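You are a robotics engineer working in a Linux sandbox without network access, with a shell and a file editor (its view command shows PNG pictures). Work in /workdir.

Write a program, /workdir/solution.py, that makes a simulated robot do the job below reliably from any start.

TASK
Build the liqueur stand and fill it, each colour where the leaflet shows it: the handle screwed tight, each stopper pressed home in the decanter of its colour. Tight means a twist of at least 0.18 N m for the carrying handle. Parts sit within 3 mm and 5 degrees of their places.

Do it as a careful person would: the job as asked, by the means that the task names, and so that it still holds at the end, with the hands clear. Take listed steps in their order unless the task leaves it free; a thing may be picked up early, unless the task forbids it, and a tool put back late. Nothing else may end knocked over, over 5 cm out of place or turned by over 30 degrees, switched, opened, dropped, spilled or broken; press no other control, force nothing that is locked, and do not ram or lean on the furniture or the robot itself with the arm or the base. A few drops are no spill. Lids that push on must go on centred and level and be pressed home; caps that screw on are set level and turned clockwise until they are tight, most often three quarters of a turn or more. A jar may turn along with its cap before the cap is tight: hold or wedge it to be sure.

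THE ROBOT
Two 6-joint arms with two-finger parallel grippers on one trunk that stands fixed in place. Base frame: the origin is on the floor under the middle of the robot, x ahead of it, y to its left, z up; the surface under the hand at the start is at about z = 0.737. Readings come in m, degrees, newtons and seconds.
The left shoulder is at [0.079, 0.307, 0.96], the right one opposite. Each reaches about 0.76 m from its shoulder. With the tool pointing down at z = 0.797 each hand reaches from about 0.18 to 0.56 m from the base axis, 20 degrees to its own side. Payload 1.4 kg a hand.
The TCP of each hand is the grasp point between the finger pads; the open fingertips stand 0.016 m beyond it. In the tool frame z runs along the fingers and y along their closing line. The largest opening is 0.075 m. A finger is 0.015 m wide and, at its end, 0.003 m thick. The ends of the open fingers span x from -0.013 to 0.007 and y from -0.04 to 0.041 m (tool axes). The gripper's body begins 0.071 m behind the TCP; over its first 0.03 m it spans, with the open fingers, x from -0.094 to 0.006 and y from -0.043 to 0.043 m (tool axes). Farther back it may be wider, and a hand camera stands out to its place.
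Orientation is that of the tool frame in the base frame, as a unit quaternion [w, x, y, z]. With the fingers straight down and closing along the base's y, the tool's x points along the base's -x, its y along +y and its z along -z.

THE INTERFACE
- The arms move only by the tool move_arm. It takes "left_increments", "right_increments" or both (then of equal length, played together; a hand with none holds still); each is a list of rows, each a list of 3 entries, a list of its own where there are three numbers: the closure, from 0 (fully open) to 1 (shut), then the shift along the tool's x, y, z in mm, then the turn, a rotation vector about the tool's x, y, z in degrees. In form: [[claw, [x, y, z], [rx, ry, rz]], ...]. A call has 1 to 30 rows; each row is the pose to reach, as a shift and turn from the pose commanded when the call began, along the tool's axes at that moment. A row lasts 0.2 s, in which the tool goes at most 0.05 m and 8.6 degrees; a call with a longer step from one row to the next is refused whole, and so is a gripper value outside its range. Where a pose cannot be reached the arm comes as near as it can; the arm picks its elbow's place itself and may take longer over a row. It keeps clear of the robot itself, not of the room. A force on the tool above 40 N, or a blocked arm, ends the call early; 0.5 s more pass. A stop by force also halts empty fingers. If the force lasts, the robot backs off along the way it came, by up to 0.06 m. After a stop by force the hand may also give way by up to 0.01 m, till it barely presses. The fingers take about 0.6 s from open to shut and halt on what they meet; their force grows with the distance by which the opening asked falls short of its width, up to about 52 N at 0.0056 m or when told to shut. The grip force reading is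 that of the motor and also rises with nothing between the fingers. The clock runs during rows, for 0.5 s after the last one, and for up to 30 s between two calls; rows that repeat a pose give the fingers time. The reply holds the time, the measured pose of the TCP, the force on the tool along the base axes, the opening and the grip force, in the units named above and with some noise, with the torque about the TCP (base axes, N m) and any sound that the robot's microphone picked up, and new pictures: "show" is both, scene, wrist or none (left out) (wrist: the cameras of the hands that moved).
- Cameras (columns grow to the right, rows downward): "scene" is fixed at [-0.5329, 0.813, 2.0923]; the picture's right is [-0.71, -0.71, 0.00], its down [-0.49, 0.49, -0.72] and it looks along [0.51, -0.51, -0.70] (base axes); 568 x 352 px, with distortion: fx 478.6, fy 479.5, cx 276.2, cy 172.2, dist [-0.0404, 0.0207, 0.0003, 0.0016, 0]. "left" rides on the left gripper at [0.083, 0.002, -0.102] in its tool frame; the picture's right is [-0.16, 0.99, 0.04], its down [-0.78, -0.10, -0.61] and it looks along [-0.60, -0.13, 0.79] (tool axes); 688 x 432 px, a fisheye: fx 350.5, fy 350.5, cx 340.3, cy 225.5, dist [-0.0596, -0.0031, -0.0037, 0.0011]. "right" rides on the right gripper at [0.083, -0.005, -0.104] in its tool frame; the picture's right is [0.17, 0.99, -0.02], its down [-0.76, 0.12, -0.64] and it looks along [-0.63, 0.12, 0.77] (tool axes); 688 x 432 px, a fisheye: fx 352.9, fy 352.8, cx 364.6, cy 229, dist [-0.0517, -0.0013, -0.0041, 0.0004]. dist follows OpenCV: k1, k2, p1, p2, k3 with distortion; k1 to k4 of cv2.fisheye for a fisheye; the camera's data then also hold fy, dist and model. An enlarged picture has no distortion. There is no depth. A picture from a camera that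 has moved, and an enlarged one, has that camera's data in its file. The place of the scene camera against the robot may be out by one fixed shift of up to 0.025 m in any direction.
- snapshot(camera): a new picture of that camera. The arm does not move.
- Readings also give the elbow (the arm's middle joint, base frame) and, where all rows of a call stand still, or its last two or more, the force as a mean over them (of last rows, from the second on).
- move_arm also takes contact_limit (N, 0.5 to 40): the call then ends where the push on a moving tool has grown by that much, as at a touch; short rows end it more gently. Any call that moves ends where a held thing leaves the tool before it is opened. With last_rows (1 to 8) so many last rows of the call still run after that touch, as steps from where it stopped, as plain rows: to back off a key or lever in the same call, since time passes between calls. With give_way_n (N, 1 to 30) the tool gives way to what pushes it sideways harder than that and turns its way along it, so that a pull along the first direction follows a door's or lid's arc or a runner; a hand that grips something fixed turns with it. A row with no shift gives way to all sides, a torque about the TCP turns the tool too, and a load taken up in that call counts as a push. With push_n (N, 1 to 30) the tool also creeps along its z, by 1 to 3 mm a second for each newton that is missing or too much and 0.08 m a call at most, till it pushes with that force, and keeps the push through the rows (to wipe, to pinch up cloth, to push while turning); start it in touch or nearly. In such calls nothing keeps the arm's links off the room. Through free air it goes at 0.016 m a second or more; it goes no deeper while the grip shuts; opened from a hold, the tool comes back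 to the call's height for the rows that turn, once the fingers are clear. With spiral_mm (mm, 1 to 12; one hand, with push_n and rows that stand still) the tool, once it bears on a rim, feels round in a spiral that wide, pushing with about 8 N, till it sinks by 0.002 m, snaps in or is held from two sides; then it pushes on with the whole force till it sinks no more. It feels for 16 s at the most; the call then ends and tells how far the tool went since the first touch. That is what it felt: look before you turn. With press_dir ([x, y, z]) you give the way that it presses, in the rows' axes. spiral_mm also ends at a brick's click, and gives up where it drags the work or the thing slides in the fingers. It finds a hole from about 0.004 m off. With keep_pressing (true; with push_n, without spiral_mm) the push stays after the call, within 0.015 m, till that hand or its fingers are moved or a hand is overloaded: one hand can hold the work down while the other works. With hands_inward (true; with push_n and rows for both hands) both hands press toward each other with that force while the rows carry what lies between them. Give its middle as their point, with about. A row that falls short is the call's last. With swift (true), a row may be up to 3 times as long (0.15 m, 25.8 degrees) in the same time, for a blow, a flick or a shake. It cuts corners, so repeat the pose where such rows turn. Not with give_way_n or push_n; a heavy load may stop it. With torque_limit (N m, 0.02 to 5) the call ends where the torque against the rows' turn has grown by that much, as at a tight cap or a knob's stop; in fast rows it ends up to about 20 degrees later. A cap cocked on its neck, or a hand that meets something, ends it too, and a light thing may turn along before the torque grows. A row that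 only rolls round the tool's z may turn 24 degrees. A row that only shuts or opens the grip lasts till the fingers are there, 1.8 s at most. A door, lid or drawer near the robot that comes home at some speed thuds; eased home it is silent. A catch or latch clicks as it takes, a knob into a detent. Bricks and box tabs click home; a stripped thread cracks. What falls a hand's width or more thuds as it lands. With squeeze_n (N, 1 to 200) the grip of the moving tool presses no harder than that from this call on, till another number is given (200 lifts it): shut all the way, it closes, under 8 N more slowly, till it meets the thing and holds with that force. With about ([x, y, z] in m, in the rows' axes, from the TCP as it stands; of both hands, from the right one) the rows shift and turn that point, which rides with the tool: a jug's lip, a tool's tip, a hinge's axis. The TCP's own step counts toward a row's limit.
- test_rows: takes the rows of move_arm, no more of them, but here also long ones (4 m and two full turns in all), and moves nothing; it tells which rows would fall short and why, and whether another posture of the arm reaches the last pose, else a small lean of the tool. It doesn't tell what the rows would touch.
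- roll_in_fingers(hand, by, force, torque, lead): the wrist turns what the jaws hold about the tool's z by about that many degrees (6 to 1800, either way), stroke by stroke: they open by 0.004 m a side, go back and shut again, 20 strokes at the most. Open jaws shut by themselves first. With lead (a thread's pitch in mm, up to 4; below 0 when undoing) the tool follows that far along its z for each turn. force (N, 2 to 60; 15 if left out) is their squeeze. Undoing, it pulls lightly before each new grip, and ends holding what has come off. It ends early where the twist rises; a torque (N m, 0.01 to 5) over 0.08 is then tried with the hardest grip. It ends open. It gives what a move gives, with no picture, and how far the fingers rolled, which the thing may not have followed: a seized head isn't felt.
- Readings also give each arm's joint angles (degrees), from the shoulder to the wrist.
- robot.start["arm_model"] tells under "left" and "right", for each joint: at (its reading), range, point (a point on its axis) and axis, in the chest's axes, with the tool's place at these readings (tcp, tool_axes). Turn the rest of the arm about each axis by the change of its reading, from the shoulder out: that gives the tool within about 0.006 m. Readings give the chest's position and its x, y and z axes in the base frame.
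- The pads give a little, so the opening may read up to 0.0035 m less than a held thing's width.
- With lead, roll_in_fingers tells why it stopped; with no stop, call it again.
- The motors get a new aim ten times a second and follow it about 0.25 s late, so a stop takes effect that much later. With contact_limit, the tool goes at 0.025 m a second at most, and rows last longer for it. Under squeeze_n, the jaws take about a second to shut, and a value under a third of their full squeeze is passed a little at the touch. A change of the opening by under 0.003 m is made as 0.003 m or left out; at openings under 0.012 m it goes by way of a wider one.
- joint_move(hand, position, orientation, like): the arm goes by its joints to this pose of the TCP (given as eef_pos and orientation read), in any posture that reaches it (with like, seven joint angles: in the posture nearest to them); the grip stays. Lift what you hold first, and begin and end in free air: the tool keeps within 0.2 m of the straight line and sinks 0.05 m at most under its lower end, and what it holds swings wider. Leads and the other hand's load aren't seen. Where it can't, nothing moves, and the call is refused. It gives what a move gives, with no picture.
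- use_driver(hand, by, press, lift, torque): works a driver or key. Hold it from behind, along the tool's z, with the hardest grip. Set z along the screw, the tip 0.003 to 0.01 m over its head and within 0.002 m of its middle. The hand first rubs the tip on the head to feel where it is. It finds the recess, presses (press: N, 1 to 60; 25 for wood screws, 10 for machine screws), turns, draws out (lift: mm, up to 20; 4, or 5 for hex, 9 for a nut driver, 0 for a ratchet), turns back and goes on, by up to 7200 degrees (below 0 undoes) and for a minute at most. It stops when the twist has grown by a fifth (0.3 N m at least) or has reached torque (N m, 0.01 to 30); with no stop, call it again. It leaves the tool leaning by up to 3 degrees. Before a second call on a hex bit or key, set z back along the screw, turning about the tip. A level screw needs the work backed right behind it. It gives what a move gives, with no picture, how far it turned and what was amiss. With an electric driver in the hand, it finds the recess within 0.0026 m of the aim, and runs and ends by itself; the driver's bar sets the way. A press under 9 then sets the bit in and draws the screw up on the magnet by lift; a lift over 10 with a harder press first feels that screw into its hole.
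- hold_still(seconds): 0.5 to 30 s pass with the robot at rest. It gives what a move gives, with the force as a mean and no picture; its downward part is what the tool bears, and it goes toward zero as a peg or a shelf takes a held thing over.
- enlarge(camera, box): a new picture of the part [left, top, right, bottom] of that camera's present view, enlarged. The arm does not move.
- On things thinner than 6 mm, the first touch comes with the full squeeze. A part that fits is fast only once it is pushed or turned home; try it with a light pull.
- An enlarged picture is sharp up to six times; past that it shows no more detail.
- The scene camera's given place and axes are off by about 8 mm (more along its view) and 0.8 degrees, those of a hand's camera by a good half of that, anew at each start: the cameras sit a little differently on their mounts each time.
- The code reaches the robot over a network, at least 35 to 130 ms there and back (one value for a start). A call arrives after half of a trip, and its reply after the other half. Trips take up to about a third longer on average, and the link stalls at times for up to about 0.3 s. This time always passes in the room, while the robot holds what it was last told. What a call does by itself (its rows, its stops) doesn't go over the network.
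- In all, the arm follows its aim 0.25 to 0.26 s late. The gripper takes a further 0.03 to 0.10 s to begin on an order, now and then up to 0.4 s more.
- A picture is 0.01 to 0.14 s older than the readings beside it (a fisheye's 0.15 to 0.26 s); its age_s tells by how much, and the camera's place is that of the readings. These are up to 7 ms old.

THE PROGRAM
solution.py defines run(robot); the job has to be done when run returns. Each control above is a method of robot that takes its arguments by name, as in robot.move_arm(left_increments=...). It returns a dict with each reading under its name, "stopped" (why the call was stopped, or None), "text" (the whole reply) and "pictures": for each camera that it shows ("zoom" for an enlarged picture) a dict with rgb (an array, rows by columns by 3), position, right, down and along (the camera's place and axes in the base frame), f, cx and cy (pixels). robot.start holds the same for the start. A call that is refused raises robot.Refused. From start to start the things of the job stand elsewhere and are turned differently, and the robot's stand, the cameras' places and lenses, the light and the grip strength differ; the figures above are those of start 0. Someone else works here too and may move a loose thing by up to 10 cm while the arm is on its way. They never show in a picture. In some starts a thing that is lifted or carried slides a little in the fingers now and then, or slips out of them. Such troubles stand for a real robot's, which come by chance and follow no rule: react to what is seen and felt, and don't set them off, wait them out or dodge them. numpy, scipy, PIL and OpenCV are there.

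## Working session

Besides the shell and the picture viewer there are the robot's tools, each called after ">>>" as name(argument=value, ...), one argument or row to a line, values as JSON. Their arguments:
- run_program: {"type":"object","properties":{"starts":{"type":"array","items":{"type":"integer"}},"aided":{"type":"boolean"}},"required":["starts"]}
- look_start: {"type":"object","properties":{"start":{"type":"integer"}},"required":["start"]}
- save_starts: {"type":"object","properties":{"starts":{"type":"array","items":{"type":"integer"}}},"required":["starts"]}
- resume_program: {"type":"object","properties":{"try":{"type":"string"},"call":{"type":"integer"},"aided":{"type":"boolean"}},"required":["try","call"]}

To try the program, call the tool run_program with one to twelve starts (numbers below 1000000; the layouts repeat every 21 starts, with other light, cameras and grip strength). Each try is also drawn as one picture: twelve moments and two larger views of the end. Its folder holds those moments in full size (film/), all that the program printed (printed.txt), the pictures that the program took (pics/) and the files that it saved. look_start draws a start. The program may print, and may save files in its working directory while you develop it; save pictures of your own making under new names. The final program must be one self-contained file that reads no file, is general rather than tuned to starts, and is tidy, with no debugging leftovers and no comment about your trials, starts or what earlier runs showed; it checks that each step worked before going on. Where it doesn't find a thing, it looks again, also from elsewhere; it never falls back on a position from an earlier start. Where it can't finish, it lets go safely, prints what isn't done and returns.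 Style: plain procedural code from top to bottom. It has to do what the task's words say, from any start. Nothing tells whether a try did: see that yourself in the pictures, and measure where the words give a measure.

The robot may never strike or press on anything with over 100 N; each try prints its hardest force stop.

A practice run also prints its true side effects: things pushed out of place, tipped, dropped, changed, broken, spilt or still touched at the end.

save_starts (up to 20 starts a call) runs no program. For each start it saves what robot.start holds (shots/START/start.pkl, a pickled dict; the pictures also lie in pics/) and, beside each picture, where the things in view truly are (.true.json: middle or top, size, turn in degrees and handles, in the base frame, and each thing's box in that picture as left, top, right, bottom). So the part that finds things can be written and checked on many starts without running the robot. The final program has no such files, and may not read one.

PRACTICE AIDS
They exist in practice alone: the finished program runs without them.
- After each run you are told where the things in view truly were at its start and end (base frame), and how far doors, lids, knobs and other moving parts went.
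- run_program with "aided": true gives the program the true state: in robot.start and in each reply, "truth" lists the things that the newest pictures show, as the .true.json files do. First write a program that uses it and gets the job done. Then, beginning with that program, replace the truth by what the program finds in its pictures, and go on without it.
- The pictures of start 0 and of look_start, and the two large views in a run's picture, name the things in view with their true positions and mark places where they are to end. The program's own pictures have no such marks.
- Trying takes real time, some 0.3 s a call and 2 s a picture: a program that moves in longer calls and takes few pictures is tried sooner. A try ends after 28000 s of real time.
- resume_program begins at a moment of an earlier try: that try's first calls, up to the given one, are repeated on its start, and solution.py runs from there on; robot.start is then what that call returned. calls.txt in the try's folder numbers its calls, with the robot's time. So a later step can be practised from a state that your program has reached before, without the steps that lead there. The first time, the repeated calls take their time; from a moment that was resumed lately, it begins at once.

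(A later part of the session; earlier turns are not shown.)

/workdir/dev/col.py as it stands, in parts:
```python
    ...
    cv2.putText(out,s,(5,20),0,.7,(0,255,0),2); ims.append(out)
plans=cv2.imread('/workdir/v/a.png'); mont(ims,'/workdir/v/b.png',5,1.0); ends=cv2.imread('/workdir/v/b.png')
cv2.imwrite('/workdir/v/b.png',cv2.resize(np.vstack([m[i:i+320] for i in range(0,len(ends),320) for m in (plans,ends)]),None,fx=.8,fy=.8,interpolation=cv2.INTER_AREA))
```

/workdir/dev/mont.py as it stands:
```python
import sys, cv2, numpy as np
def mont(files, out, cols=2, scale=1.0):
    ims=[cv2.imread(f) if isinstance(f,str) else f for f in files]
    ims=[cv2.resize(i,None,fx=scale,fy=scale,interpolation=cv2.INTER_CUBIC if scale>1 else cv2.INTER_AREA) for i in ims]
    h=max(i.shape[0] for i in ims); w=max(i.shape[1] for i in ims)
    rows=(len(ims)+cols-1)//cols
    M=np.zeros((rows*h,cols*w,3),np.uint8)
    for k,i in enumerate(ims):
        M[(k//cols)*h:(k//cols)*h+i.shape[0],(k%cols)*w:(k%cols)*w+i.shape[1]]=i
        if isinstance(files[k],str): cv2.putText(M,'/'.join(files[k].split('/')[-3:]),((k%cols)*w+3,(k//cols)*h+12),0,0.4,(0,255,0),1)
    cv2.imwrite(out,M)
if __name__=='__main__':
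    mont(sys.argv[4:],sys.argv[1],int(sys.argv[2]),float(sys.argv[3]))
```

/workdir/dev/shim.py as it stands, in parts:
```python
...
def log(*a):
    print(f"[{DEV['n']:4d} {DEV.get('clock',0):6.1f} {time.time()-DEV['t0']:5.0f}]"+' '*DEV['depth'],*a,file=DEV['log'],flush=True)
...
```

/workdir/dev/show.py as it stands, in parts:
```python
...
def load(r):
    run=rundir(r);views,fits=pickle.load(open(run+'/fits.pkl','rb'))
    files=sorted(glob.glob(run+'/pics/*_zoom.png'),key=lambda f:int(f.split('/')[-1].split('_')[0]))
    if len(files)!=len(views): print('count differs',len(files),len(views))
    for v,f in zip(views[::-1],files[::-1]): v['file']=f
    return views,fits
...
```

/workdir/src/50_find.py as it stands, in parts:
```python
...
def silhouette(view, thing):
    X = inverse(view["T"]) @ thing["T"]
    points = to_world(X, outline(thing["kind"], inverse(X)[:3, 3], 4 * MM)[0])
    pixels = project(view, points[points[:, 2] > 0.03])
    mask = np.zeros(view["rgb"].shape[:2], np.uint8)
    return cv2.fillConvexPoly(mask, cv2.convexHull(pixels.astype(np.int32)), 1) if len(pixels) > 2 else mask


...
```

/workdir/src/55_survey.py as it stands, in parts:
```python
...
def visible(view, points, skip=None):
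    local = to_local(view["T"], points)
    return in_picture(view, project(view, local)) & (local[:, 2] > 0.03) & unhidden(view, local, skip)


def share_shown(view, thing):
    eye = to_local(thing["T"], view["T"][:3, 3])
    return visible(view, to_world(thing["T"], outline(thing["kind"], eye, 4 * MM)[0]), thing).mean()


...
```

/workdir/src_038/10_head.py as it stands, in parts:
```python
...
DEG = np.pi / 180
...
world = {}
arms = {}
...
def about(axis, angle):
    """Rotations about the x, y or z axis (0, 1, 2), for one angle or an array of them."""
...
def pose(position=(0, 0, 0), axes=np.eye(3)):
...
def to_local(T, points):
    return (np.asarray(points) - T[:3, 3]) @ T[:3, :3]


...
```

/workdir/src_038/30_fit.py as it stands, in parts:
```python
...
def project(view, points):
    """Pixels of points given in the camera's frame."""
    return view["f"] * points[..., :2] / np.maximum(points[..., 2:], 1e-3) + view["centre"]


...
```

```bash
cd /workdir/dev; for s in 444 458; do tail -24 ../runs/044_start$s/log.txt | grep "have\|missing" | cut -c20-110 | sed 's/{.*//' ; tail -3 ../runs/044_start$s/log.txt | head -1| sed 's/.*}//'; done; cat ../src/50_find.py | sed -n '1,148p;190,230p'; sed -n 1,86p ../src/55_survey.py
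```

```text
   have base None [ 516.54 -113.63  781.19] up 0
   have leaflet None [797.57  96.14 896.03] up 0
   have decanter blue [ 528.86 -273.23  806.47] up 0.69
   have glass pink [ 608.46 -264.2   775.9 ] up 0.77
   have glass blue [384.82  25.48 776.34] up 0.75
   have stopper blue [314.37  -5.2  760.18] lying 0.8
   have pillar brass [357.79 -66.13 771.87] up 0.77
   have pillar brass [295.03 -47.41 771.88] up 0.71
   have plate wood [473.73 288.73 774.09] up 0.89
   have rack wood [335.44 260.53 760.37] up 0.98
   have stopper pink [520.82 120.44 761.35] lying 0.77
   have pillar brass [433.24 426.77 771.99] up 0.84
   have rest None [473.73 288.73 759.23] up 0
   have glass pink [ 391.58 -459.35  775.8 ] up 0.86
   have glass pink [ 351.22 -401.1   775.78] up 0.8
   have glass blue [ 431.56 -261.79  775.97] up 0.79
   have glass blue [ 422.99 -394.51  775.79] up 0.75
   have handle brass [ 689.49 -340.66  762.75] lying 0.75
   have pillar brass [516.72  55.9  771.91] up 0.84
   have decanter pink [569.05  74.76 806.24] up 0.7
 
 missing [] 0.9913530276903576 0.7480752228571235
   have unknown None [600.   0. 435.] up 0
   have unknown None [850.   0. 520.] up 0
   have base None [638.93  27.48 765.54] up 0
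   have glass pink [447.16  86.29 760.23] up 0.87
   have glass blue [481.35 -37.62 760.25] up 0.82
   have stopper blue [557.9  253.11 746.57] lying 0.78
   have pillar brass [485.3    8.74 756.66] up 0.85
   have pillar brass [452.71 324.86 756.79] up 0.76
   have pillar brass [461.92 132.65 756.76] up 0.75
   have pillar brass [530.79 139.99 756.78] up 0.81
   have glass pink [ 403.43 -185.05  760.01] up 0.9
   have glass blue [ 665.79 -248.44  761.06] up 0.8
   have handle brass [ 535.83 -367.8   749.04] lying 0.78
   have glass pink [456.27 -89.56 761.13] up 0.82
   have decanter pink [ 747.5  -410.09  788.97] up 0.78
   have leaflet None [ 952.03 -100.56  881.63] up 0
   have glass blue [ 565.   -159.6   760.44] up 0.87
   have decanter blue [ 671.78 -163.76  789.25] up 0.71
   have plate wood [691.56 281.87 756.62] up 0.91
   have rest None [691.56 281.87 744.79] up 0
 None missing ['rack', 'stopper'] 0.9368271888170762 0.7342523285824921
[ 149  348.6   380] None missing ['rack', 'stopper'] 0.9368271888170762 0.7342523285824921
# ---------------------------------------------------------------- finding things in a picture

# Hue and how far it may stray, in degrees, and the least saturation.
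TINTS = {"pink": (348, 24, 0.17), "blue": (200, 30, 0.2), "brass": (46, 15, 0.38), "wood": (36, 20, 0.2)}
OPALINE = ("pink", "blue")
# What is looked for, large things first: how many there are, and their tints.
STOCK = {"leaflet": (1, ("wood",)), "plate": (1, ("wood",)), "rack": (1, ("wood",)), "decanter": (2, OPALINE),
         "glass": (6, OPALINE), "handle": (1, ("brass",)), "stopper": (2, OPALINE), "pillar": (4, ("brass",))}
GOOD_MATCH = 0.5
# How far, in pixels, the steps of a fit seek for edges; in a sharp picture these series are tried in turn.
SHARP_REACHES = [(16, 9, 5, 3, 2, 2), (9, 5, 4, 3, 3, 2, 2, 2), (7, 4, 2, 2)]


def sort_of(thing):
    return thing["kind"].split()[-1]


def has_tint(view, tint):
    """Which pixels have that tint once the colour of the light is taken out."""
    if "hues" not in view["cache"]:
        even = cv2.GaussianBlur(view["rgb"].astype(np.float32), (0, 0), 1.0) / np.float32(arms[view["hand"]]["white"])
        view["cache"]["hues"] = cv2.split(cv2.cvtColor(even, cv2.COLOR_RGB2HSV))
    (hue, saturation, value), (middle, stray, least) = view["cache"]["hues"], TINTS[tint]
    return ((np.abs(wrap(hue - middle, 360)) < stray) & (saturation > least) & (value > 22)).astype(np.uint8)


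def probes(kind):
    """Points of a thing that show its tint from any side."""
    if kind in PROFILE:
        return np.outer([0.45, 0.3, 0.7], UP) * height_of(kind)
    spots = np.array([(28, 36), (-28, -36), (-92, 40), (92, -40), (92, 40), (-92, -40)])
    if kind == "leaflet":
        return on_plan(spots)
    return sized([(x, y, SLAB[kind][2]) for x, y in spots * ((1, 1) if kind == "plate" else (1.4, 0.15))])


def silhouette(view, thing):
    X = inverse(view["T"]) @ thing["T"]
    points = to_world(X, outline(thing["kind"], inverse(X)[:3, 3], 4 * MM)[0])
    pixels = project(view, points[points[:, 2] > 0.03])
    mask = np.zeros(view["rgb"].shape[:2], np.uint8)
    return cv2.fillConvexPoly(mask, cv2.convexHull(pixels.astype(np.int32)), 1) if len(pixels) > 2 else mask


def tint_of(view, thing):
    """Which of its possible tints a thing shows most, and on what share of it."""
    inside = silhouette(view, thing)
    return max((np.sum(has_tint(view, tint) & inside) / (inside.sum() + 1), tint) for tint in STOCK[sort_of(thing)][1])[::-1]


def unexplained(view, tints):
    """The pixels of these tints that belong to no known thing."""
    left = 0
    for tint in tints:
        covered = np.zeros(view["rgb"].shape[:2], np.uint8)
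        for thing in world["things"]:
            if not thing.get("rough") and (tint not in OPALINE or thing.get("colour") == tint or thing["kind"] == "leaflet"):
                covered |= silhouette(view, dict(thing, kind="post") if thing["kind"] == "base" else thing)
        left = left | (has_tint(view, tint) & (1 - cv2.dilate(covered, np.ones((7, 7), np.uint8))))
    return cv2.dilate(cv2.erode(left, np.ones((2, 2), np.uint8)), np.ones((7, 7), np.uint8))


def ground(points):
    """The height of the table, or of the base or the plate, at these points."""
    heights = np.full(len(points), world["table"])
    for thing in world["things"]:
        if thing["kind"] in ("base", "plate") and "in hand" not in thing:
            a, b, c = sized(SLAB[thing["kind"]])
            inside = (np.abs(to_local(thing["T"], points)[:, :2]) < (a, b)).all(1)
            heights[inside] = np.maximum(heights[inside], thing["T"][2, 3] + c)
    return heights


def resting_poses(kind, lying, count):
    """Poses in which a thing rests on the plane z = 0, at so many turns about the vertical."""
    if lying:
        T = pose(UP * radius_of(kind), about(1, np.pi / 2))
    else:
        T = pose(UP * height_of("rest") * (kind == "plate"))
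    T = shifted(T, -to_world(T, probes(kind)[0]) * [1, 1, 0])
    return pose(axes=about(2, np.arange(count) * 2 * np.pi / count)) @ T


def templates(kind):
    """A thing's outline from every ten degrees off its axis, as 64 points in random order."""
    if kind not in world["templates"]:
        eyes = 0.4 * about(1, np.linspace(2, 178, 19) * DEG * (kind in PROFILE)) @ UP
        edges = [np.hstack(outline(kind, eye + probes(kind)[0], 2.5 * MM)) for eye in eyes]
        share = world["chance"].permutation(64) / 64
        world["templates"][kind] = np.float32([points[(share * len(points)).astype(int)] for points in edges])
    return world["templates"][kind]


def outline_support(view, kind, places, axes, count, shrink):
    """How well the first points of the outline lie on edges, for many poses in the camera's frame."""
    polar = np.zeros(len(places), int)
    if kind in PROFILE:
        sight, axis = unit(-places - axes @ probes(kind)[0]), axes[:, :, 2]
        polar = np.rint(np.arccos(np.clip((sight * axis).sum(1), -1, 1)) / (10 * DEG)).astype(int)
        across = unit(np.cross(axis, sight))
        axes = np.stack([np.cross(across, axis), across, axis], axis=2)
    edges, axes = templates(kind)[polar, :count], np.float32(np.swapaxes(axes, 1, 2))
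    points, along = edges[..., :3] @ axes + np.float32(places[:, None]), edges[..., 3:] @ axes
    pixels = project(view, points)
    return np.where(in_picture(view, pixels), edge_support(view, pixels, np.cross(points, along), shrink), 0.12).mean(1)


def likely_poses(view, kind, lying, mask, middle, radius):
    """The resting poses near a point at which a kind of thing has its tint and its edges, with their scores."""
    step = (3 if kind in PROFILE else 6) * MM
    cells = plane_grid(middle - radius, np.minimum(middle + radius, 1.2 if kind == "leaflet" else 0.92), step, 0).reshape(-1, 3)
    cells[:, 2] = ground(cells)
    cells = cells if kind in PROFILE else cells[cells[:, 2] == world["table"]]
    turns = resting_poses(kind, lying, 120 if kind not in PROFILE else int(height_of(kind) / 0.0017) if lying else 1)
    turns = turns[np.abs(yaw_of(turns) + np.pi / 2) < 0.7] if kind == "leaflet" else turns
    shrink = int(np.clip(0.6 * step * view["f"] / length(view["T"][:3, 3] - middle) + 0.5, 1, 8))
    flat = cv2.distanceTransform(np.uint8(edge_map(view, shrink).max(0) < 90), cv2.DIST_L2, 3)
    mask = mask & cv2.resize(np.uint8(flat < 14), mask.shape[::-1])

    def tinted(points):
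        pixels = project(view, points)
        inside = in_picture(view, pixels) & (points[..., 2] > 0.03)
        columns, rows = np.moveaxis((pixels * inside[..., None]).astype(int), -1, 0)
        return inside & (mask[rows, columns] > 0), inside

    cells, turns = to_local(view["T"], cells), pose(axes=view["T"][:3, :3].T) @ turns
    cells = cells[tinted(cells + to_world(turns[0], probes(kind)[0]))[0]][:8000]
    misses = np.zeros((len(cells), len(turns)), int)
    for probe in probes(kind)[1:]:
        good, inside = tinted(cells[:, None] + turns[:, :3, :3] @ probe + turns[:, :3, 3])
        misses += inside & ~good
    cell, which = np.nonzero(misses <= (kind not in PROFILE))
    for count, kept in ((6, 20000), (20, 2000), (64, 500)):
        score = outline_support(view, kind, cells[cell] + turns[which, :3, 3], turns[which, :3, :3], count, shrink)
        order = np.argsort(-score)[:kept]
        cell, which, score = cell[order], which[order], score[order]
    found = []
    while len(score) and score[0] > 0.26 and len(found) < (2 if kind in ("leaflet", "plate") else 8):
        found.append((score[0], {"kind": kind, "T": view["T"] @ shifted(turns[which[0]], cells[cell[0]])}))
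        apart = length(cells[cell] - cells[cell[0]]) > 7 * step
        cell, which, score = cell[apart], which[apart], score[apart]
    return found


def level_axes(thing):
    """Upright axes whose x runs along a lying thing."""
    return about(2, np.arctan2(thing["T"][1, 2], thing["T"][0, 2]))


def guesses(view, sort, middle, radius):
    """Things of one sort that a picture seems to show besides the known ones, the likeliest first."""
    mask = unexplained(view, STOCK[sort][1])
    ways = [(sort, False)] + [(sort, True)] * (sort in PROFILE) + [("tipped rack", False)] * (sort == "rack")
    found = [entry for kind, lying in ways for entry in likely_poses(view, kind, lying, mask, middle, radius)]
    return sorted(found, key=lambda entry: -entry[0])


# ---------------------------------------------------------------- keeping track of the table

def known(sort):
    return [thing for thing in world["things"] if sort_of(thing) == sort]


def is_known(thing):
    return any(thing is other for other in world["things"])


def loose_things():
    return [t for t in world["things"] if "colour" in t and not t.get("mounted") and "in hand" not in t]


def nearness(point, reach):
    return np.exp(-(length(world["cells"][..., :2] - point[:2]) / reach) ** 2)


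def forget(thing):
    """Drop a thing that isn't where it was thought to be, and mark its surroundings for a new search."""
    world["things"] = [other for other in world["things"] if other is not thing]
    world["unseen"] += 3 * nearness(middle_of(thing), 0.12) + 0.3 * nearness(middle_of(thing), 0.35)


def matches(found, least=GOOD_MATCH):
    return bool(found) and found["match"] > least


def visible(view, points, skip=None):
    local = to_local(view["T"], points)
    return in_picture(view, project(view, local)) & (local[:, 2] > 0.03) & unhidden(view, local, skip)


def share_shown(view, thing):
    eye = to_local(thing["T"], view["T"][:3, 3])
    return visible(view, to_world(thing["T"], outline(thing["kind"], eye, 4 * MM)[0]), thing).mean()


def measure(hand, thing, doubt, view=None, flip=False):
    """Look closely at a resting thing and correct its pose. Tells whether it was there."""
    view = view or look_at(hand, thing, doubt)
    found = resting_fit(view, thing, doubt, flip)
    if thing["kind"] == "plate" and not matches(found, 0.6):
        found = best_of([found, slab_fit(view, thing, doubt)])
    if matches(found):
        thing["T"] = found["T"]
    return matches(found)


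def is_over_table(thing):
    """Whether a thing is in or near the rectangle within which bare table has been seen."""
    bare = cv2.erode(np.uint8(world["bare"] > 0), np.ones((2, 2), np.uint8)) > 0
    offsets = world["cells"][bare, :2] - middle_of(thing)[:2]
    return ((offsets > -0.16).any(0) & (offsets < 0.16).any(0)).all()


def stands_out(view, thing):
    """Whether next to no wood shows round a thing, as it would round a strip of the plate or of the floor."""
    near, far = (cv2.dilate(silhouette(view, thing), np.ones((size, size), np.uint8)) for size in (5, 17))
    return (has_tint(view, "wood") & (far - near)).sum() < 0.12 * (far - near).sum()


def discover(view, sort, middle, radius):
    """Check each guess at a new thing in an enlarged picture, and keep those that hold."""
    hopefuls = []
    for _, guess in guesses(view, sort, middle, radius)[:10]:
        found = resting_fit(view, guess, 3 * MM, flip=True)
        if matches(found, 0.65 if sort in ("glass", "decanter") and not upright(guess) else GOOD_MATCH):
            hopefuls.append(dict(guess, T=found["T"], match=found["match"]))
    hopefuls = [g for g in hopefuls if share_shown(view, g) > 0.55 and is_over_table(g) and (sort != "rack" or stands_out(view, g))]
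    hopefuls.sort(key=lambda g: -g["match"])
    while hopefuls and (sort in PROFILE or not known(sort)):
        inside = silhouette(view, hopefuls[0])
        same = [(inside & area).sum() >= 0.4 * area.sum() for area in (silhouette(view, g) for g in hopefuls)]
        rivals, hopefuls = ([g for g, alike in zip(hopefuls, same) if alike == wanted] for wanted in (True, False))
        zoom = look_at(view["hand"], rivals[0])
        fits = [(resting_fit(zoom, g, 3 * MM, flip=True), g) for g in rivals[:3]]
        fits = [dict(g, T=found["T"], match=found["match"]) for found, g in fits
                if matches(found, 0.6 if sort == "plate" else GOOD_MATCH)]
        if fits:
            thing = max(fits, key=lambda g: g["match"])
            thing["colour"], share = tint_of(zoom, thing)
            if share > {"handle": 0.12, "rack": 0.4}.get(sort, 0.25):
                world["things"].append(thing)
```

```bash
cd /workdir/dev; cat show.py | cut -c1-220; cat > at.py <<'EOF'
"""Crops round a world point from all logged views of a try: at.py try x,y,z radius [by]"""
import sys,cv2,numpy as np
from show import load
from mont import mont
views,_=load(sys.argv[1]); p=np.array(eval(sys.argv[2])); r=float(sys.argv[3]); ims=[]
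for v in views:
    if len(sys.argv)>4 and v['by'] not in sys.argv[4]: continue
    q=(p-v['T'][:3,3])@v['T'][:3,:3]
    if q[2]<.05: continue
    u=q[:2]/q[2]*v['f']+v['centre']; im=cv2.imread(v['file'])
    if not(0<u[0]<im.shape[1] and 0<u[1]<im.shape[0]): continue
    g=100/(r*v['f']/q[2]); o=cv2.warpAffine(im,np.array([[g,0,100-g*u[0]],[0,g,100-g*u[1]]]),(200,200))
    cv2.putText(o,f"{v['n']} {v['by']} {v['hand'][0]}",(3,14),0,.5,(0,0,255),1); ims.append(o)
print(len(ims)); mont(ims[:21],'/workdir/v/a.png',7,1.0)
EOF
python3 at.py 044_458 .469,.39,.746 .07
```

```text
# usage: show.py out cols scale run:filter ... ; filter = python expr over n,kind,by,match
import sys,pickle,cv2,glob,numpy as np
from mont import mont
def rundir(r): return '/workdir/runs/'+r.replace('_','_start') if 'start' not in r else r
def load(r):
    run=rundir(r);views,fits=pickle.load(open(run+'/fits.pkl','rb'))
    files=sorted(glob.glob(run+'/pics/*_zoom.png'),key=lambda f:int(f.split('/')[-1].split('_')[0]))
    if len(files)!=len(views): print('count differs',len(files),len(views))
    for v,f in zip(views[::-1],files[::-1]): v['file']=f
    return views,fits
if __name__=='__main__':
  ims=[]
  for a in sys.argv[4:]:
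    r,ex=a.split(':',1);views,fits=load(r)
    for v in views:
        F=[f for f in fits if f['n']==v['n']];f=max(F,key=lambda f:f['match']) if F else dict(n=v['n'],kind='',by=v['by'],match=0,pix=[])
        if eval(ex,{},f):
            im=cv2.imread(v.get('file',''))
            if im is None: continue
            for u in f['pix']: cv2.circle(im,(int(round(u[0]*8)),int(round(u[1]*8))),6,(0,255,0),-1,cv2.LINE_AA,3)
            cv2.putText(im,f"{r} {v['n']} {f['by']} {f['kind']} {f['match']:.2f}",(5,24),0,.8,(0,0,255),2);ims.append(im)
  print(len(ims));mont(ims[:40],'/workdir/v/'+sys.argv[1]+'.png',int(sys.argv[2]),float(sys.argv[3]))
10
```

View /workdir/v/a.png

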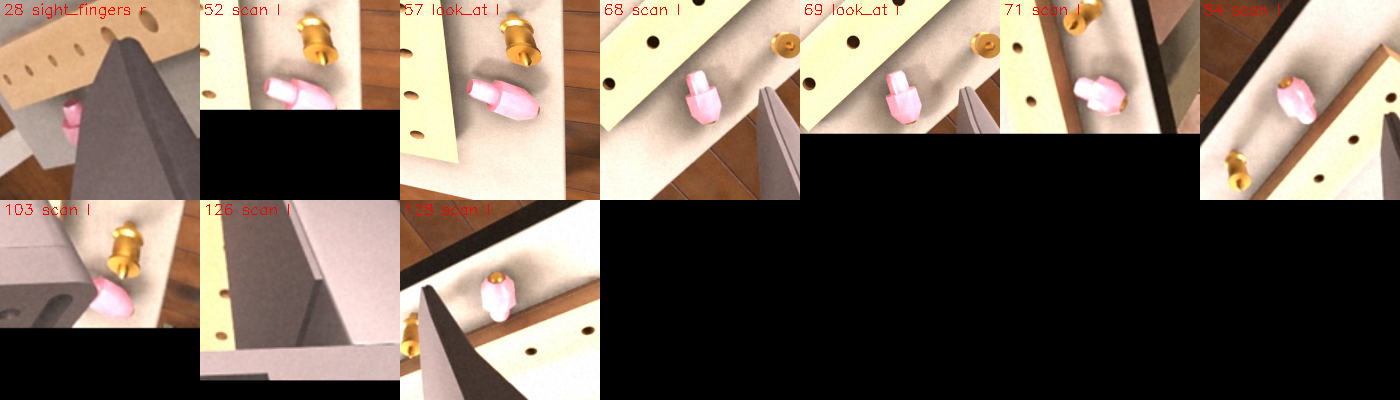

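```bash
cd /workdir/dev; grep -n '"white"' -B7 -A3 ../src/45_base.py | cut -c1-190; cat gv.py | cut -c1-200 | head -30; ls *.py | tr '\n' ' '; python3 - <<'EOF'
import cv2,numpy as np,pickle,glob
from show import load
np.set_printoptions(precision=2,suppress=True,linewidth=200)
views,fits=load('044_458'); w,a,n=pickle.load(open(glob.glob('../runs/044_start458/ck_*')[0],'rb')); print({h:a[h]['white'] for h in a})
p=np.array([.469,.39,.746])
for v in views:
    if v['n'] in (52,68,71,94,128):
        q=(p-v['T'][:3,3])@v['T'][:3,:3]; u=(q[:2]/q[2]*v['f']+v['centre']).astype(int); im=cv2.imread(v['file'])[...,::-1]
        k=int(.008*v['f']/q[2]); c=np.float32(im[u[1]-k:u[1]+k,u[0]-k:u[0]+k]); h=cv2.cvtColor(c/np.float32(a['left']['white']),cv2.COLOR_RGB2HSV).reshape(-1,3)
        print(v['n'],np.median(c.reshape(-1,3),0),np.percentile(h[:,0],[10,50,90]),np.percentile(h[:,1],[10,50,90]),[round(f['match'],2) for f in fits if f['n']==v['n'] and f['kind']=='stopper' and np.linalg.norm(f['T'][:3,3]-p)<.04][:6])
from mont import mont
import json
fs=[f for f in sorted(glob.glob('../runs/043_start444/pics/*_zoom.png'))]
print(len(fs)); ims=[]
for f in fs[14:64]:
    im=cv2.imread(f); im=cv2.resize(im,None,fx=150/max(im.shape),fy=150/max(im.shape),interpolation=cv2.INTER_AREA); cv2.putText(im,f.split('/')[-1][:3],(2,12),0,.45,(0,0,255),1); ims.append(im)
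mont(ims,'/workdir/v/a.png',10,1.0)
EOF
```

```text
119-            if found:
120-                if arms[hand].get("finger match", 0) < 0.8:
121-                    sight_fingers(hand)
122-                note_sighting(view, base, found)
123-                world["views"].append(dict(view, cache={}))
124-                agreeing = sum(miss < 7 and s["hand"] == hand for miss, s in zip(adjust_arms(), world["sightings"]))
125-        if agreeing >= 8:
126:            arms[hand]["white"] = table_colour(hand, base)
127-            return True
128-    return False
129-
from lib import *
import lib,show
_c={}
def getview(r,n):
    if r not in _c: _c[r]=show.load(r)
    views,fits=_c[r]
    v=dict([v for v in views if v['n']==n][0]);v['rgb']=cv2.imread(v['file'])[...,::-1].copy();v['cache']={}
    world.update(scale=v['scale'],table=v['table'],things=[dict(t) for t in v['things']])
    F=[f for f in fits if f['n']==n]
    return v,F
def thing_for(f):
    c=[t for t in world['things'] if t['kind']==f['kind']]
    t=min(c,key=lambda t:length(middle_of(t)-middle_of(dict(t,T=f['T0'])))) if c else None
    if t is None or length(middle_of(t)-middle_of(dict(t,T=f['T0'])))>.02: t={'kind':f['kind']}
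    t['T']=f['T0'];return t
a1.py a2.py a3.py a4.py a5.py a6.py a6b.py a7.py a8.py at.py b1.py b2.py b3.py b4.py b5.py b6.py b7.py c1.py c2.py c3.py c4.py col.py d1.py d2.py d3.py d4.py d5.py d6.py d7.py e1.py e2.py e3.py ends.py f1.py f2.py f3.py f4.py f5.py f6.py fake.py fr.py g1.py g2.py geofit.py gv.py h1.py h2.py h3.py h4.py h5.py k.py k1.py kin0.py layout.py lib.py mont.py ns.py old70.py plans.py raw.py rep.py shim.py show.py sim.py sk.py sol_027.py st.py t1.py t2.py t3.py t4.py t5.py t6.py t7.py t8.py t9.py tq.py why.py x1.py x2.py x3.py x4.py x5.py x6.py x7.py x8.py x9.py xb.py y0.py y1.py y2.py z1.py z2.py {'left': array([1.11, 1.  , 0.9 ]), 'right': array([1.1 , 0.99, 0.91])}
52 [255. 242. 253.] [211.07 223.87 290.7 ] [0.18 0.19 0.2 ] []
68 [255. 217. 238.] [225.81 251.28 325.41] [0.17 0.19 0.23] []
71 [255. 244. 253.] [211.07 221.42 245.51] [0.17 0.19 0.19] []Traceback (most recent call last):
  File "<stdin>", line 9, in <module>
cv2.error: OpenCV(4.12.0) /io/opencv/modules/imgproc/src/color.cpp:199: error: (-215:Assertion failed) !_src.empty() in function 'cvtColor'
```

View /workdir/v/a.png

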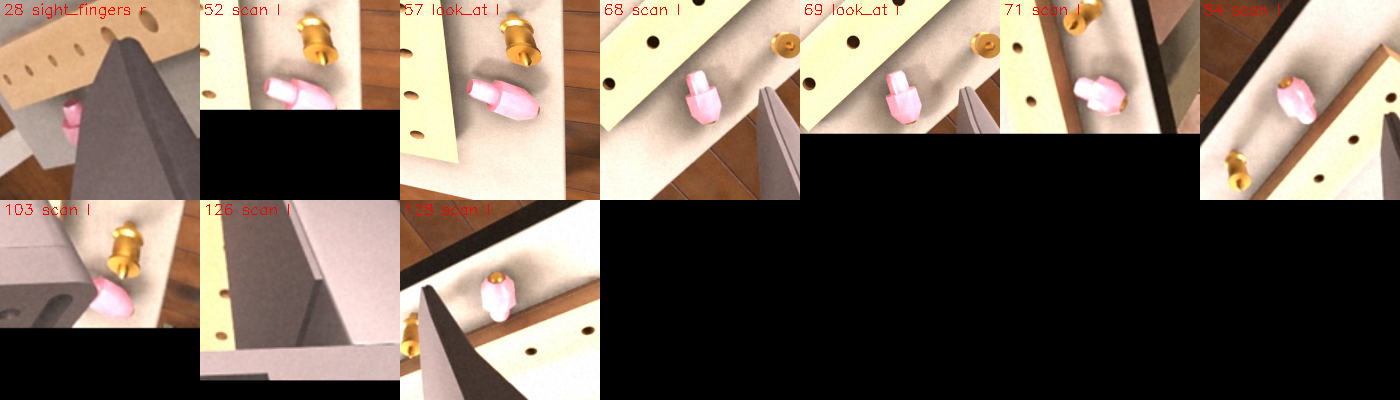

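```bash
cd /workdir/dev; grep -n "def table_colour" -A14 ../src/45_base.py | cut -c1-190; cat lib.py | cut -c1-200; python3 - <<'EOF'
import cv2,numpy as np,glob
from mont import mont
fs=[f for f in sorted(glob.glob('../runs/043_start444/pics/*_zoom.png'))]
print(len(fs)); ims=[]
for f in fs[18:78]:
    im=cv2.imread(f); im=cv2.resize(im,None,fx=150/max(im.shape),fy=150/max(im.shape),interpolation=cv2.INTER_AREA); cv2.putText(im,f.split('/')[-1][:3],(2,12),0,.45,(0,0,255),1); ims.append(im)
mont(ims,'/workdir/v/a.png',10,1.0)
EOF
```

```text
98:def table_colour(hand, base):
99-    """The colour that the grey table round the base has in a hand's pictures."""
100-    ring, colours = to_world(base["T"], ring_points(0, 0, 0, 0.19, 0.02)[:, :3]), []
101-    for view in map(place_view, world["views"]):
102-        if view["hand"] == hand:
103-            pixels = project(view, to_local(view["T"], ring))
104-            colours.extend(sample(view["rgb"], pixels)[in_picture(view, pixels)] + 1.0)
105-    return np.median(colours / np.mean(colours, axis=1, keepdims=True), axis=0)
106-
107-
108-def calibrate(hand, base):
109-    """Learn an arm's errors by looking at the base from many postures. Tells whether that worked."""
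110-    park(OTHER[hand])
111-    for count in (10, 6, 6):
112-        postures, eyes = viewpoints(hand, middle_of(base), 0.1)
import glob, pickle, time, sys, json
for _f in sorted(glob.glob('/workdir/src/*.py')): exec(compile(open(_f).read(),_f,'exec'))
from mont import mont
np.set_printoptions(precision=3,suppress=True,linewidth=200)
if 'TIP' not in globals(): TIP=.016
def draw(view,things,im=None,col=(0,255,0),spacing=7):
    if im is None: im=view['rgb'][...,::-1].copy()
    for t in things:
        if t['T'] is None or t.get('rough'): continue
        X=inverse(view['T'])@t['T'];P,D=seen_outline(view,t,X,spacing)
        for u in project(view,to_world(X,P)): cv2.circle(im,(int(round(u[0]*8)),int(round(u[1]*8))),7,col,-1,cv2.LINE_AA,3)
    return im
71
```

View /workdir/v/a.png

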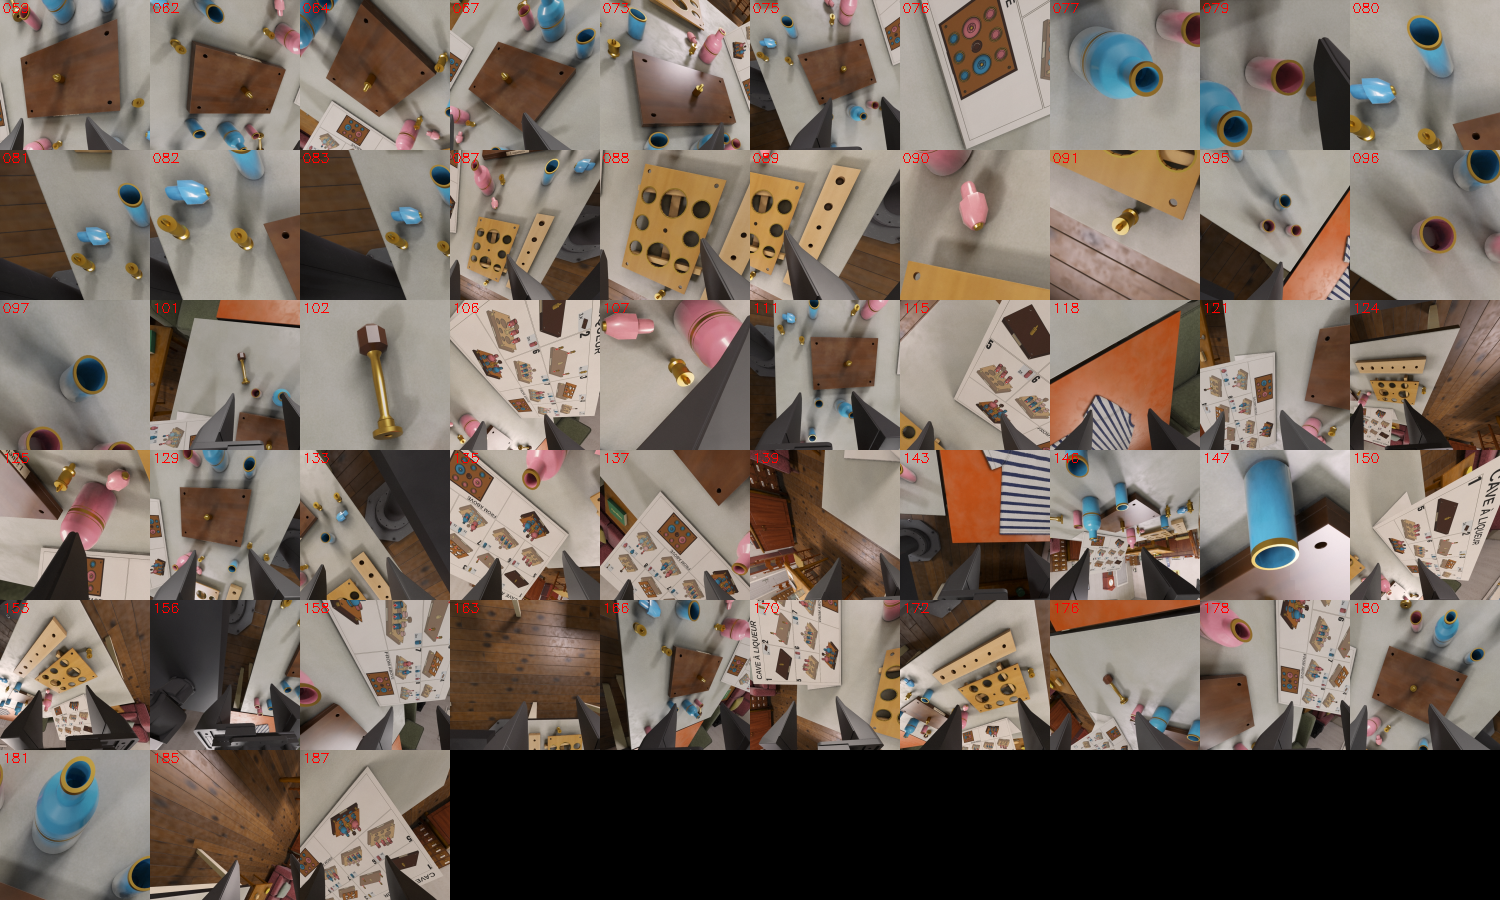

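```bash
cd /workdir/dev; cat > ti.py <<'EOF'
"""Pixels of known things and of the table in the survey scans of all dev tries."""
from gv import *
import re
rows=[]
for d in sorted(glob.glob('/workdir/runs/0*_start*')):
    if int(d.split('/')[-1][:3])<25 or not glob.glob(d+'/fits.pkl'): continue
    cks=sorted(glob.glob(d+'/ck_*.pkl'),key=lambda f:int(re.findall(r'\d+',f)[-1]))
    if not cks or 'CHECKPOINT bearings' not in open(d+'/log.txt').read(): continue
    w,a,n0=pickle.load(open(cks[0],'rb')); arms.update(a); views,_=show.load(d); things=w['things']
    if 'start458' in d: things=things+[dict(kind='stopper',colour='pink',T=pose((.469,.389,.7466),about(2,-119*DEG)@about(1,np.pi/2))@pose((0,0,-.019)))]
    things=[t for t in things if t['kind']!='unknown']
    for v in views:
        if v['by']!='scan' or v['n']>n0 or 'file' not in v: continue
        v=dict(v,rgb=cv2.imread(v['file'])[...,::-1].copy(),cache={}); world.update(w); world['things']=things
        soft=cv2.GaussianBlur(v['rgb'].astype(np.float32),(0,0),1.0); cover=np.zeros(soft.shape[:2],np.uint8)
        for t in things:
            if t.get('rough'): continue
            s=silhouette(v,t); cover|=s
            if 'colour' in t and s.sum()>50 and share_shown(v,t)>.8:
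                px=soft[s>0]; rows.append((d[14:],v['n'],t['kind'],t['colour'],a[v['hand']]['white'],px[::max(1,len(px)//150)]))
        c=w['cells'][cv2.erode(np.uint8(w['bare']>0),np.ones((2,2),np.uint8))>0]; c=c[visible(v,c)]
        u=project(v,to_local(v['T'],c)).astype(int); u=u[cv2.dilate(cover,np.ones((15,15),np.uint8))[u[:,1],u[:,0]]==0]
        if len(u)>10: rows.append((d[14:],v['n'],'table','',a[v['hand']]['white'],soft[u[:,1],u[:,0]]))
        rows.append((d[14:],v['n'],'max','',a[v['hand']]['white'],np.percentile(soft[::4,::4].reshape(-1,3),[99.9],axis=0)))
pickle.dump(rows,open('/tmp/ti.pkl','wb')); print(len(rows))
EOF
time python3 ti.py; python3 - <<'EOF'
import pickle,numpy as np,collections
np.set_printoptions(precision=2,suppress=True,linewidth=200)
rows=pickle.load(open('/tmp/ti.pkl','rb')); by=collections.defaultdict(list)
for r in rows: by[r[0]].append(r)
out=[]
for k,R in by.items():
    t=np.vstack([r[5] for r in R if r[2]=='table']); p=np.vstack([r[5] for r in R if r[3]=='pink'])
    out.append(((p.max(1)>248).mean(),k,np.percentile(t.mean(1),[5,50,95]).round(),R[0][4],np.vstack([r[5] for r in R if r[2]=='max']).max(0).round()))
out.sort(key=lambda o:o[0]); print(len(out))
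for o in out[:3]+out[-12:]: print(round(o[0],2),*o[1:])
print(np.percentile([o[2][1] for o in out],[0,5,50,95,100]),np.min([o[3] for o in out],0),np.max([o[3] for o in out],0))
EOF
```

```text
5251
81
0.0 025_start137 [100. 134. 168.] [1.03 0.96 1.  ] [228. 225. 240.]
0.0 025_start143 [117. 133. 166.] [1.13 1.02 0.85] [233. 240. 224.]
0.0 027_start163 [123. 156. 175.] [1.06 0.99 0.94] [232. 204. 217.]
0.05 038_start360 [133. 164. 175.] [1.05 1.03 0.92] [255. 254. 255.]
0.05 031_start193 [117. 148. 181.] [1.13 0.97 0.9 ] [255. 255. 255.]
0.05 034_start324 [163. 189. 209.] [1.02 1.   0.97] [255. 252. 254.]
0.06 033_start221 [137. 180. 205.] [1.12 0.94 0.94] [255. 244. 250.]
0.06 034_start327 [143. 187. 210.] [1.06 1.   0.94] [255. 255. 255.]
0.06 033_start224 [121. 152. 179.] [1.07 0.96 0.96] [255. 229. 230.]
0.08 033_start215 [116. 145. 161.] [1.01 1.03 0.96] [255. 255. 252.]
0.09 027_start157 [158. 185. 211.] [1.07 0.97 0.96] [255. 244. 254.]
0.1 034_start326 [173. 191. 210.] [1.   1.02 0.98] [254. 254. 245.]
0.15 044_start458 [117. 155. 253.] [1.11 1.   0.9 ] [255. 255. 255.]
0.21 034_start335 [146. 219. 236.] [1.01 1.07 0.92] [255. 255. 255.]
0.29 031_start199 [154. 203. 241.] [1.04 1.03 0.93] [255. 255. 255.]
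[120. 130. 157. 203. 219.] [0.94 0.94 0.84] [1.16 1.07 1.03]
real	1m15.942s
user	1m10.473s
sys	0m1.019s
```

```bash
cd /workdir/dev; cat > tj.py <<'EOF'
import pickle,numpy as np,cv2,collections
np.set_printoptions(precision=2,suppress=True,linewidth=200)
rows=[r for r in pickle.load(open('/tmp/ti.pkl','rb')) if r[2]!='max']
T={"pink": (348, 24, 0.17), "blue": (200, 30, 0.2), "brass": (46, 15, 0.38), "wood": (36, 20, 0.2)}
W={"pink": (330, 34, 0.06), "blue": (200, 30, 0.12), "brass": (48, 17, 0.3), "wood": (42, 23, 0.16)}
def test(h,s,v,t): return (abs((h-t[0]+180)%360-180)<t[1])&(s>t[2])&(v>22)
def old(px,w,t):
    h,s,v=cv2.cvtColor(np.float32(px/w)[None],cv2.COLOR_RGB2HSV)[0].T; return test(h,s,v,T[t])
def new(px,w,t):
    e=px/w; c=px>248; e=np.where(c,e.max(1,keepdims=True),e)
    h,s,v=cv2.cvtColor(np.float32(e)[None],cv2.COLOR_RGB2HSV)[0].T; return test(h,s,v,T[t])|(c.any(1)&test(h,s,v,W[t]))
for g in (1,1.35,1.7):
    print('gain',g)
    for key in [('stopper','pink'),('stopper','blue'),('glass','pink'),('pillar','brass'),('handle','brass'),('rack','wood'),('plate','wood'),('table','')]:
        R=[r for r in rows if r[2:4]==key]; line=f'{key[0]:8}{key[1]:6}{len(R):4}'
        for f in (old,new):
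            sh={t:np.array([f(np.minimum(r[5]*g,255),r[4],t).mean() for r in R]) for t in T}
            line+=f' | own {np.percentile(sh[key[1]],[0,3,15,50]) if key[1] else ""} '+' '.join(f'{t[:2]} {np.percentile(sh[t],97):.2f}' for t in T if t!=key[1])
        print(line)
print([[(round(f(r[5],r[4],'pink').mean(),2).item(),round(f(r[5],r[4],'blue').mean(),2).item()) for f in (old,new)] for r in rows if '458' in r[0] and r[2:4]==('stopper','pink')])
EOF
python3 tj.py
```

```text
gain 1
stopper pink   240 | own [0.03 0.37 0.59 0.77] bl 0.00 br 0.05 wo 0.11 | own [0.28 0.43 0.62 0.79] bl 0.00 br 0.05 wo 0.11
stopper blue   240 | own [0.22 0.62 0.81 0.88] pi 0.00 br 0.06 wo 0.10 | own [0.22 0.64 0.81 0.88] pi 0.00 br 0.06 wo 0.10
glass   pink   690 | own [0.   0.4  0.48 0.6 ] bl 0.00 br 0.24 wo 0.35 | own [0.   0.4  0.49 0.6 ] bl 0.00 br 0.24 wo 0.35
pillar  brass  882 | own [0.18 0.47 0.61 0.78] pi 0.00 bl 0.00 wo 0.99 | own [0.18 0.47 0.62 0.78] pi 0.00 bl 0.00 wo 0.99
handle  brass  182 | own [0.03 0.14 0.19 0.25] pi 0.18 bl 0.00 wo 0.60 | own [0.03 0.14 0.19 0.26] pi 0.18 bl 0.00 wo 0.60
rack    wood    93 | own [0.1  0.36 0.85 0.95] pi 0.00 bl 0.00 br 0.64 | own [0.1  0.36 0.87 0.95] pi 0.00 bl 0.00 br 0.64
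plate   wood   147 | own [0.24 0.38 0.82 0.91] pi 0.01 bl 0.00 br 0.88 | own [0.24 0.39 0.82 0.91] pi 0.01 bl 0.00 br 0.88
table          808 | own  pi 0.00 bl 0.00 br 0.00 wo 0.00 | own  pi 0.00 bl 0.00 br 0.00 wo 0.00
gain 1.35
stopper pink   240 | own [0.02 0.14 0.3  0.53] bl 0.06 br 0.05 wo 0.11 | own [0.05 0.41 0.6  0.79] bl 0.00 br 0.05 wo 0.11
stopper blue   240 | own [0.21 0.52 0.74 0.84] pi 0.00 br 0.06 wo 0.10 | own [0.22 0.56 0.77 0.86] pi 0.01 br 0.06 wo 0.10
glass   pink   690 | own [0.   0.35 0.46 0.57] bl 0.01 br 0.24 wo 0.35 | own [0.   0.41 0.5  0.61] bl 0.00 br 0.24 wo 0.35
pillar  brass  882 | own [0.18 0.43 0.57 0.76] pi 0.00 bl 0.00 wo 0.99 | own [0.18 0.47 0.62 0.78] pi 0.00 bl 0.00 wo 0.99
handle  brass  182 | own [0.03 0.14 0.18 0.24] pi 0.18 bl 0.02 wo 0.58 | own [0.03 0.14 0.19 0.26] pi 0.18 bl 0.00 wo 0.60
rack    wood    93 | own [0.06 0.08 0.2  0.67] pi 0.00 bl 0.00 br 0.50 | own [0.1  0.18 0.57 0.93] pi 0.00 bl 0.00 br 0.78
plate   wood   147 | own [0.17 0.23 0.57 0.89] pi 0.01 bl 0.00 br 0.87 | own [0.2  0.34 0.79 0.9 ] pi 0.01 bl 0.00 br 0.88
table          808 | own  pi 0.00 bl 0.00 br 0.00 wo 0.00 | own  pi 0.00 bl 0.00 br 0.00 wo 0.00
gain 1.7
stopper pink   240 | own [0.   0.02 0.09 0.27] bl 0.46 br 0.06 wo 0.10 | own [0.01 0.1  0.25 0.51] bl 0.00 br 0.06 wo 0.11
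stopper blue   240 | own [0.14 0.33 0.59 0.77] pi 0.00 br 0.06 wo 0.09 | own [0.17 0.41 0.65 0.81] pi 0.00 br 0.06 wo 0.10
glass   pink   690 | own [0.   0.23 0.38 0.52] bl 0.05 br 0.23 wo 0.33 | own [0.   0.34 0.46 0.57] bl 0.00 br 0.24 wo 0.34
pillar  brass  882 | own [0.01 0.35 0.49 0.72] pi 0.00 bl 0.00 wo 0.97 | own [0.19 0.43 0.58 0.77] pi 0.00 bl 0.00 wo 0.99
handle  brass  182 | own [0.03 0.09 0.15 0.21] pi 0.18 bl 0.05 wo 0.56 | own [0.03 0.14 0.18 0.24] pi 0.18 bl 0.00 wo 0.60
rack    wood    93 | own [0.01 0.04 0.07 0.15] pi 0.00 bl 0.00 br 0.21 | own [0.06 0.07 0.11 0.25] pi 0.00 bl 0.00 br 0.28
plate   wood   147 | own [0.09 0.12 0.19 0.38] pi 0.01 bl 0.00 br 0.85 | own [0.13 0.23 0.63 0.87] pi 0.01 bl 0.00 br 0.88
table          808 | own  pi 0.00 bl 0.22 br 0.00 wo 0.00 | own  pi 0.00 bl 0.00 br 0.00 wo 0.00
[[(0.09, 0.0), (0.59, 0.0)], [(0.07, 0.0), (0.51, 0.0)], [(0.03, 0.0), (0.3, 0.0)]]
```

```bash
cd /workdir/dev; cat fake.py | cut -c1-210 | head -50; grep -n "def go_and_see" -A20 ../src/*.py | cut -d- -f3- | cut -c1-170; grep -n "def unhidden" -A22 ../src/*.py | cut -d- -f3- | cut -c1-170; grep -n "def sample" -A8 ../src/*.py | cut -d- -f3- | cut -c1-170;  grep -n "def in_picture" -A3 ../src/*.py | cut -d- -f3- | cut -c1-170; grep -n '"unseen"\|take_stock' ../src/*.py | cut -c1-170
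```

```text
from lib import *
class Fake:
    class Refused(Exception): pass
    def __init__(s,start):
        s.start=start;s.T={h:read_pose(start,h) for h in SIDE};s.w={h:.075 for h in SIDE};s.clock=0;s.calls=0
    def reply(s):
        r={'stopped':None,'clock':s.clock,'text':''}
        for h in SIDE:
            q=Rotation.from_matrix(s.T[h][:3,:3]).as_quat()
            r.update({h+'_eef_pos':s.T[h][:3,3],h+'_orientation':np.roll(q,1),h+'_gripper_width':s.w[h],h+'_wrist_force':[0,0,0],h+'_torque':[0,0,0]})
        return r
    def move_arm(s,left_increments=None,right_increments=None,**k):
        s.calls+=1
        for h,rows in(('left',left_increments),('right',right_increments)):
            if rows:
                A=nudge(np.array([[0]*6]+[list(np.array(r[2])*DEG)+list(np.array(r[1])*MM) for r in rows]));d=as_nudge(inverse(A[:-1])@A[1:])
                assert length(d[:,:3]).max()<8.6*DEG and length(d[:,3:]).max()<.05,d
                s.T[h]=s.T[h]@A[-1];s.w[h]=.075*(1-rows[-1][0]);s.clock+=.5+.2*len(rows)
        return s.reply()
KIND={'base':'base','pillar':'pillar','plate':'plate','glass':'glass','decanter':'decanter','handle':'handle','stopper':'stopper'}
def truth_things(tr):
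    out=[]
    for t in tr:
        k=t['name'].split()[-1];th={'kind':k};a=np.radians(t['yaw'])
        if k in SLAB: th['T']=pose([*t['centre'][:2],t['foot_top_z'][0]],about(2,a))
        elif t['tilt']<45: th['T']=pose([*t['centre'][:2],t['foot_top_z'][0]])
        else:
            R=about(2,a+(np.pi/2 if k=='stopper' else -np.pi/2))@about(1,np.pi/2);th['T']=pose([*t['centre'][:2],t['foot_top_z'][0]+radius_of(k)],R)@pose((0,0,-height_of(k)/2))
        out.append(th)
    return out
def layout(n):
    st=pickle.load(open(f'/workdir/shots/{n}/start.pkl','rb'));wake_up(Fake(st));tr={}
    for m in (n,n+21,n+42):
      for f in glob.glob(f'/workdir/shots/{m}/pics/*.true.json'):
        for t in json.load(open(f))['things']: tr[t['name'],round(t['centre'][0],2),round(t['centre'][1],2)]=t
      break
    tr=list(tr.values());b=[t for t in tr if 'base' in t['name']][0]
    world.update(scale=b['size'][0]/.244,table=b['foot_top_z'][0]);world['things']=truth_things(tr)
    return world['things']
if __name__=='__main__':
    print(abs(turn([[.1,.2,.3]])-Rotation.from_rotvec([.1,.2,.3]).as_matrix()).max())
    T=layout(5)
    for h in SIDE:
        t=time.time();print(park(h),time.time()-t,tool_pose(h)[:3,3],world['robot'].clock)
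    t=time.time();q,e=viewpoints('left',middle_of(T[0]),.1);print(len(q),time.time()-t)
    for th in T[1:]:
        g=grips_of(th['kind'])
        for h in SIDE:
            t=time.time();c,tl=rate_grips(h,th,th['T'],g);i=(c+g['cost']).argmin();t1=time.time()
            r=route(h,joints_for(h,shifted(tl[i],UP*.045))) if np.isfinite(c[i]) else None
../src/45_base.py:57:def go_and_see(hand, point, radius, distance, side=UP, unlike=()):
    """Bring the camera to about that distance from a point: on that side of it, but not on those in unlike."""
    park(OTHER[hand])
    postures, eyes = viewpoints(hand, point, radius)
    sight = unit(eyes - point)
    cost = (0.5 * effort(postures - arms[hand]["q"]) + 2 * np.abs(np.log(length(eyes - point) / distance))
            - 1.5 * sight @ side + sum(np.exp(-(length(sight - old) / 0.5) ** 2) for old in unlike))
    return any(travel(hand, q) for q in postures[np.argsort(cost)[:3]])


def find_base():
    for hand, y in [("left", 0.1), ("right", -0.12), ("left", 0.35), ("right", 0.05), ("left", -0.05), ("right", -0.35)] * 2:
        point = np.array([0.55, y, world["table"]])
        if go_and_see(hand, point, 0.2, 0.5):
            found = spot_base(look(hand, point, 0.32))
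            if found:
                return {"kind": "base", "T": pose(found["T"][:3, 3], about(2, yaw_of(found["T"])))}, hand
    return None, None


def sight_fingers(hand):
../src/30_fit.py:27:def unhidden(view, points, skip=None):
    """Which points (camera frame) are hidden neither by the fingers nor by another known thing."""
    free = np.ones(len(points), bool)
    for thing in view["fingers"] + world["things"]:
        if thing is not skip and thing["T"] is not None and not thing.get("rough"):
            local = inverse(thing["T"]) @ view["T"]
            margin = 0.8 * MM if thing["kind"] == "fingers" or thing["kind"] in PROFILE else -MM
            free[free] = ~hides(thing, local[:3, 3], to_world(local, points[free]), margin)
    return free


def seen_outline(view, thing, X, spacing):
    """The edge points of a thing at pose X in the camera's frame that this picture can show."""
    eye = inverse(X)[:3, 3]
    pixel = max(to_world(X, np.mean(bounds(thing), axis=0))[2], 0.08) / view["f"]
    points, along = outline(thing["kind"], eye, min(spacing * pixel, 5 * MM), pixel)
    placed = to_world(X, points)
    keep = in_picture(view, project(view, placed), 5) & (placed[:, 2] > 0.02)
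    keep[keep] = unhidden(view, placed[keep], thing)
    return points[keep], along[keep]


def pixels_and_normals(view, X, points, along):
../src/30_fit.py:12:def sample(image, pixels):
    pixels = np.asarray(pixels, np.float32)
    flat = pixels.reshape(-1, pixels.shape[-2], 2)
    values = cv2.remap(image, flat, None, cv2.INTER_LINEAR, borderMode=cv2.BORDER_REPLICATE)
    return values.reshape(pixels.shape[:-1] + image.shape[2:])


def contrast(view, blur):
    """Brightness and two colour differences, weighted so that a change of colour counts most."""
../src/30_fit.py:8:def in_picture(view, pixels, border=3):
    return ((pixels > border) & (pixels < np.array(view["rgb"].shape[1::-1]) - 1 - border)).all(-1)


../src/55_survey.py:22:    world["unseen"] += 3 * nearness(middle_of(thing), 0.12) + 0.3 * nearness(middle_of(thing), 0.35)
../src/55_survey.py:137:    world["unseen"] *= np.where(seen, 0.15, 1).reshape(world["unseen"].shape)
../src/55_survey.py:161:def take_stock(needed):
../src/55_survey.py:164:        promise = cv2.GaussianBlur(world["unseen"], (0, 0), 3, borderType=cv2.BORDER_CONSTANT)
../src/55_survey.py:172:        world["unseen"] *= 1 - 0.5 * nearness(point, 0.15)
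../src/75_plan.py:241:        take_stock([])
../src/75_plan.py:322:        take_stock([kind])
../src/90_run.py:19:    if not take_stock(set(STOCK) - {"rack"}):
```

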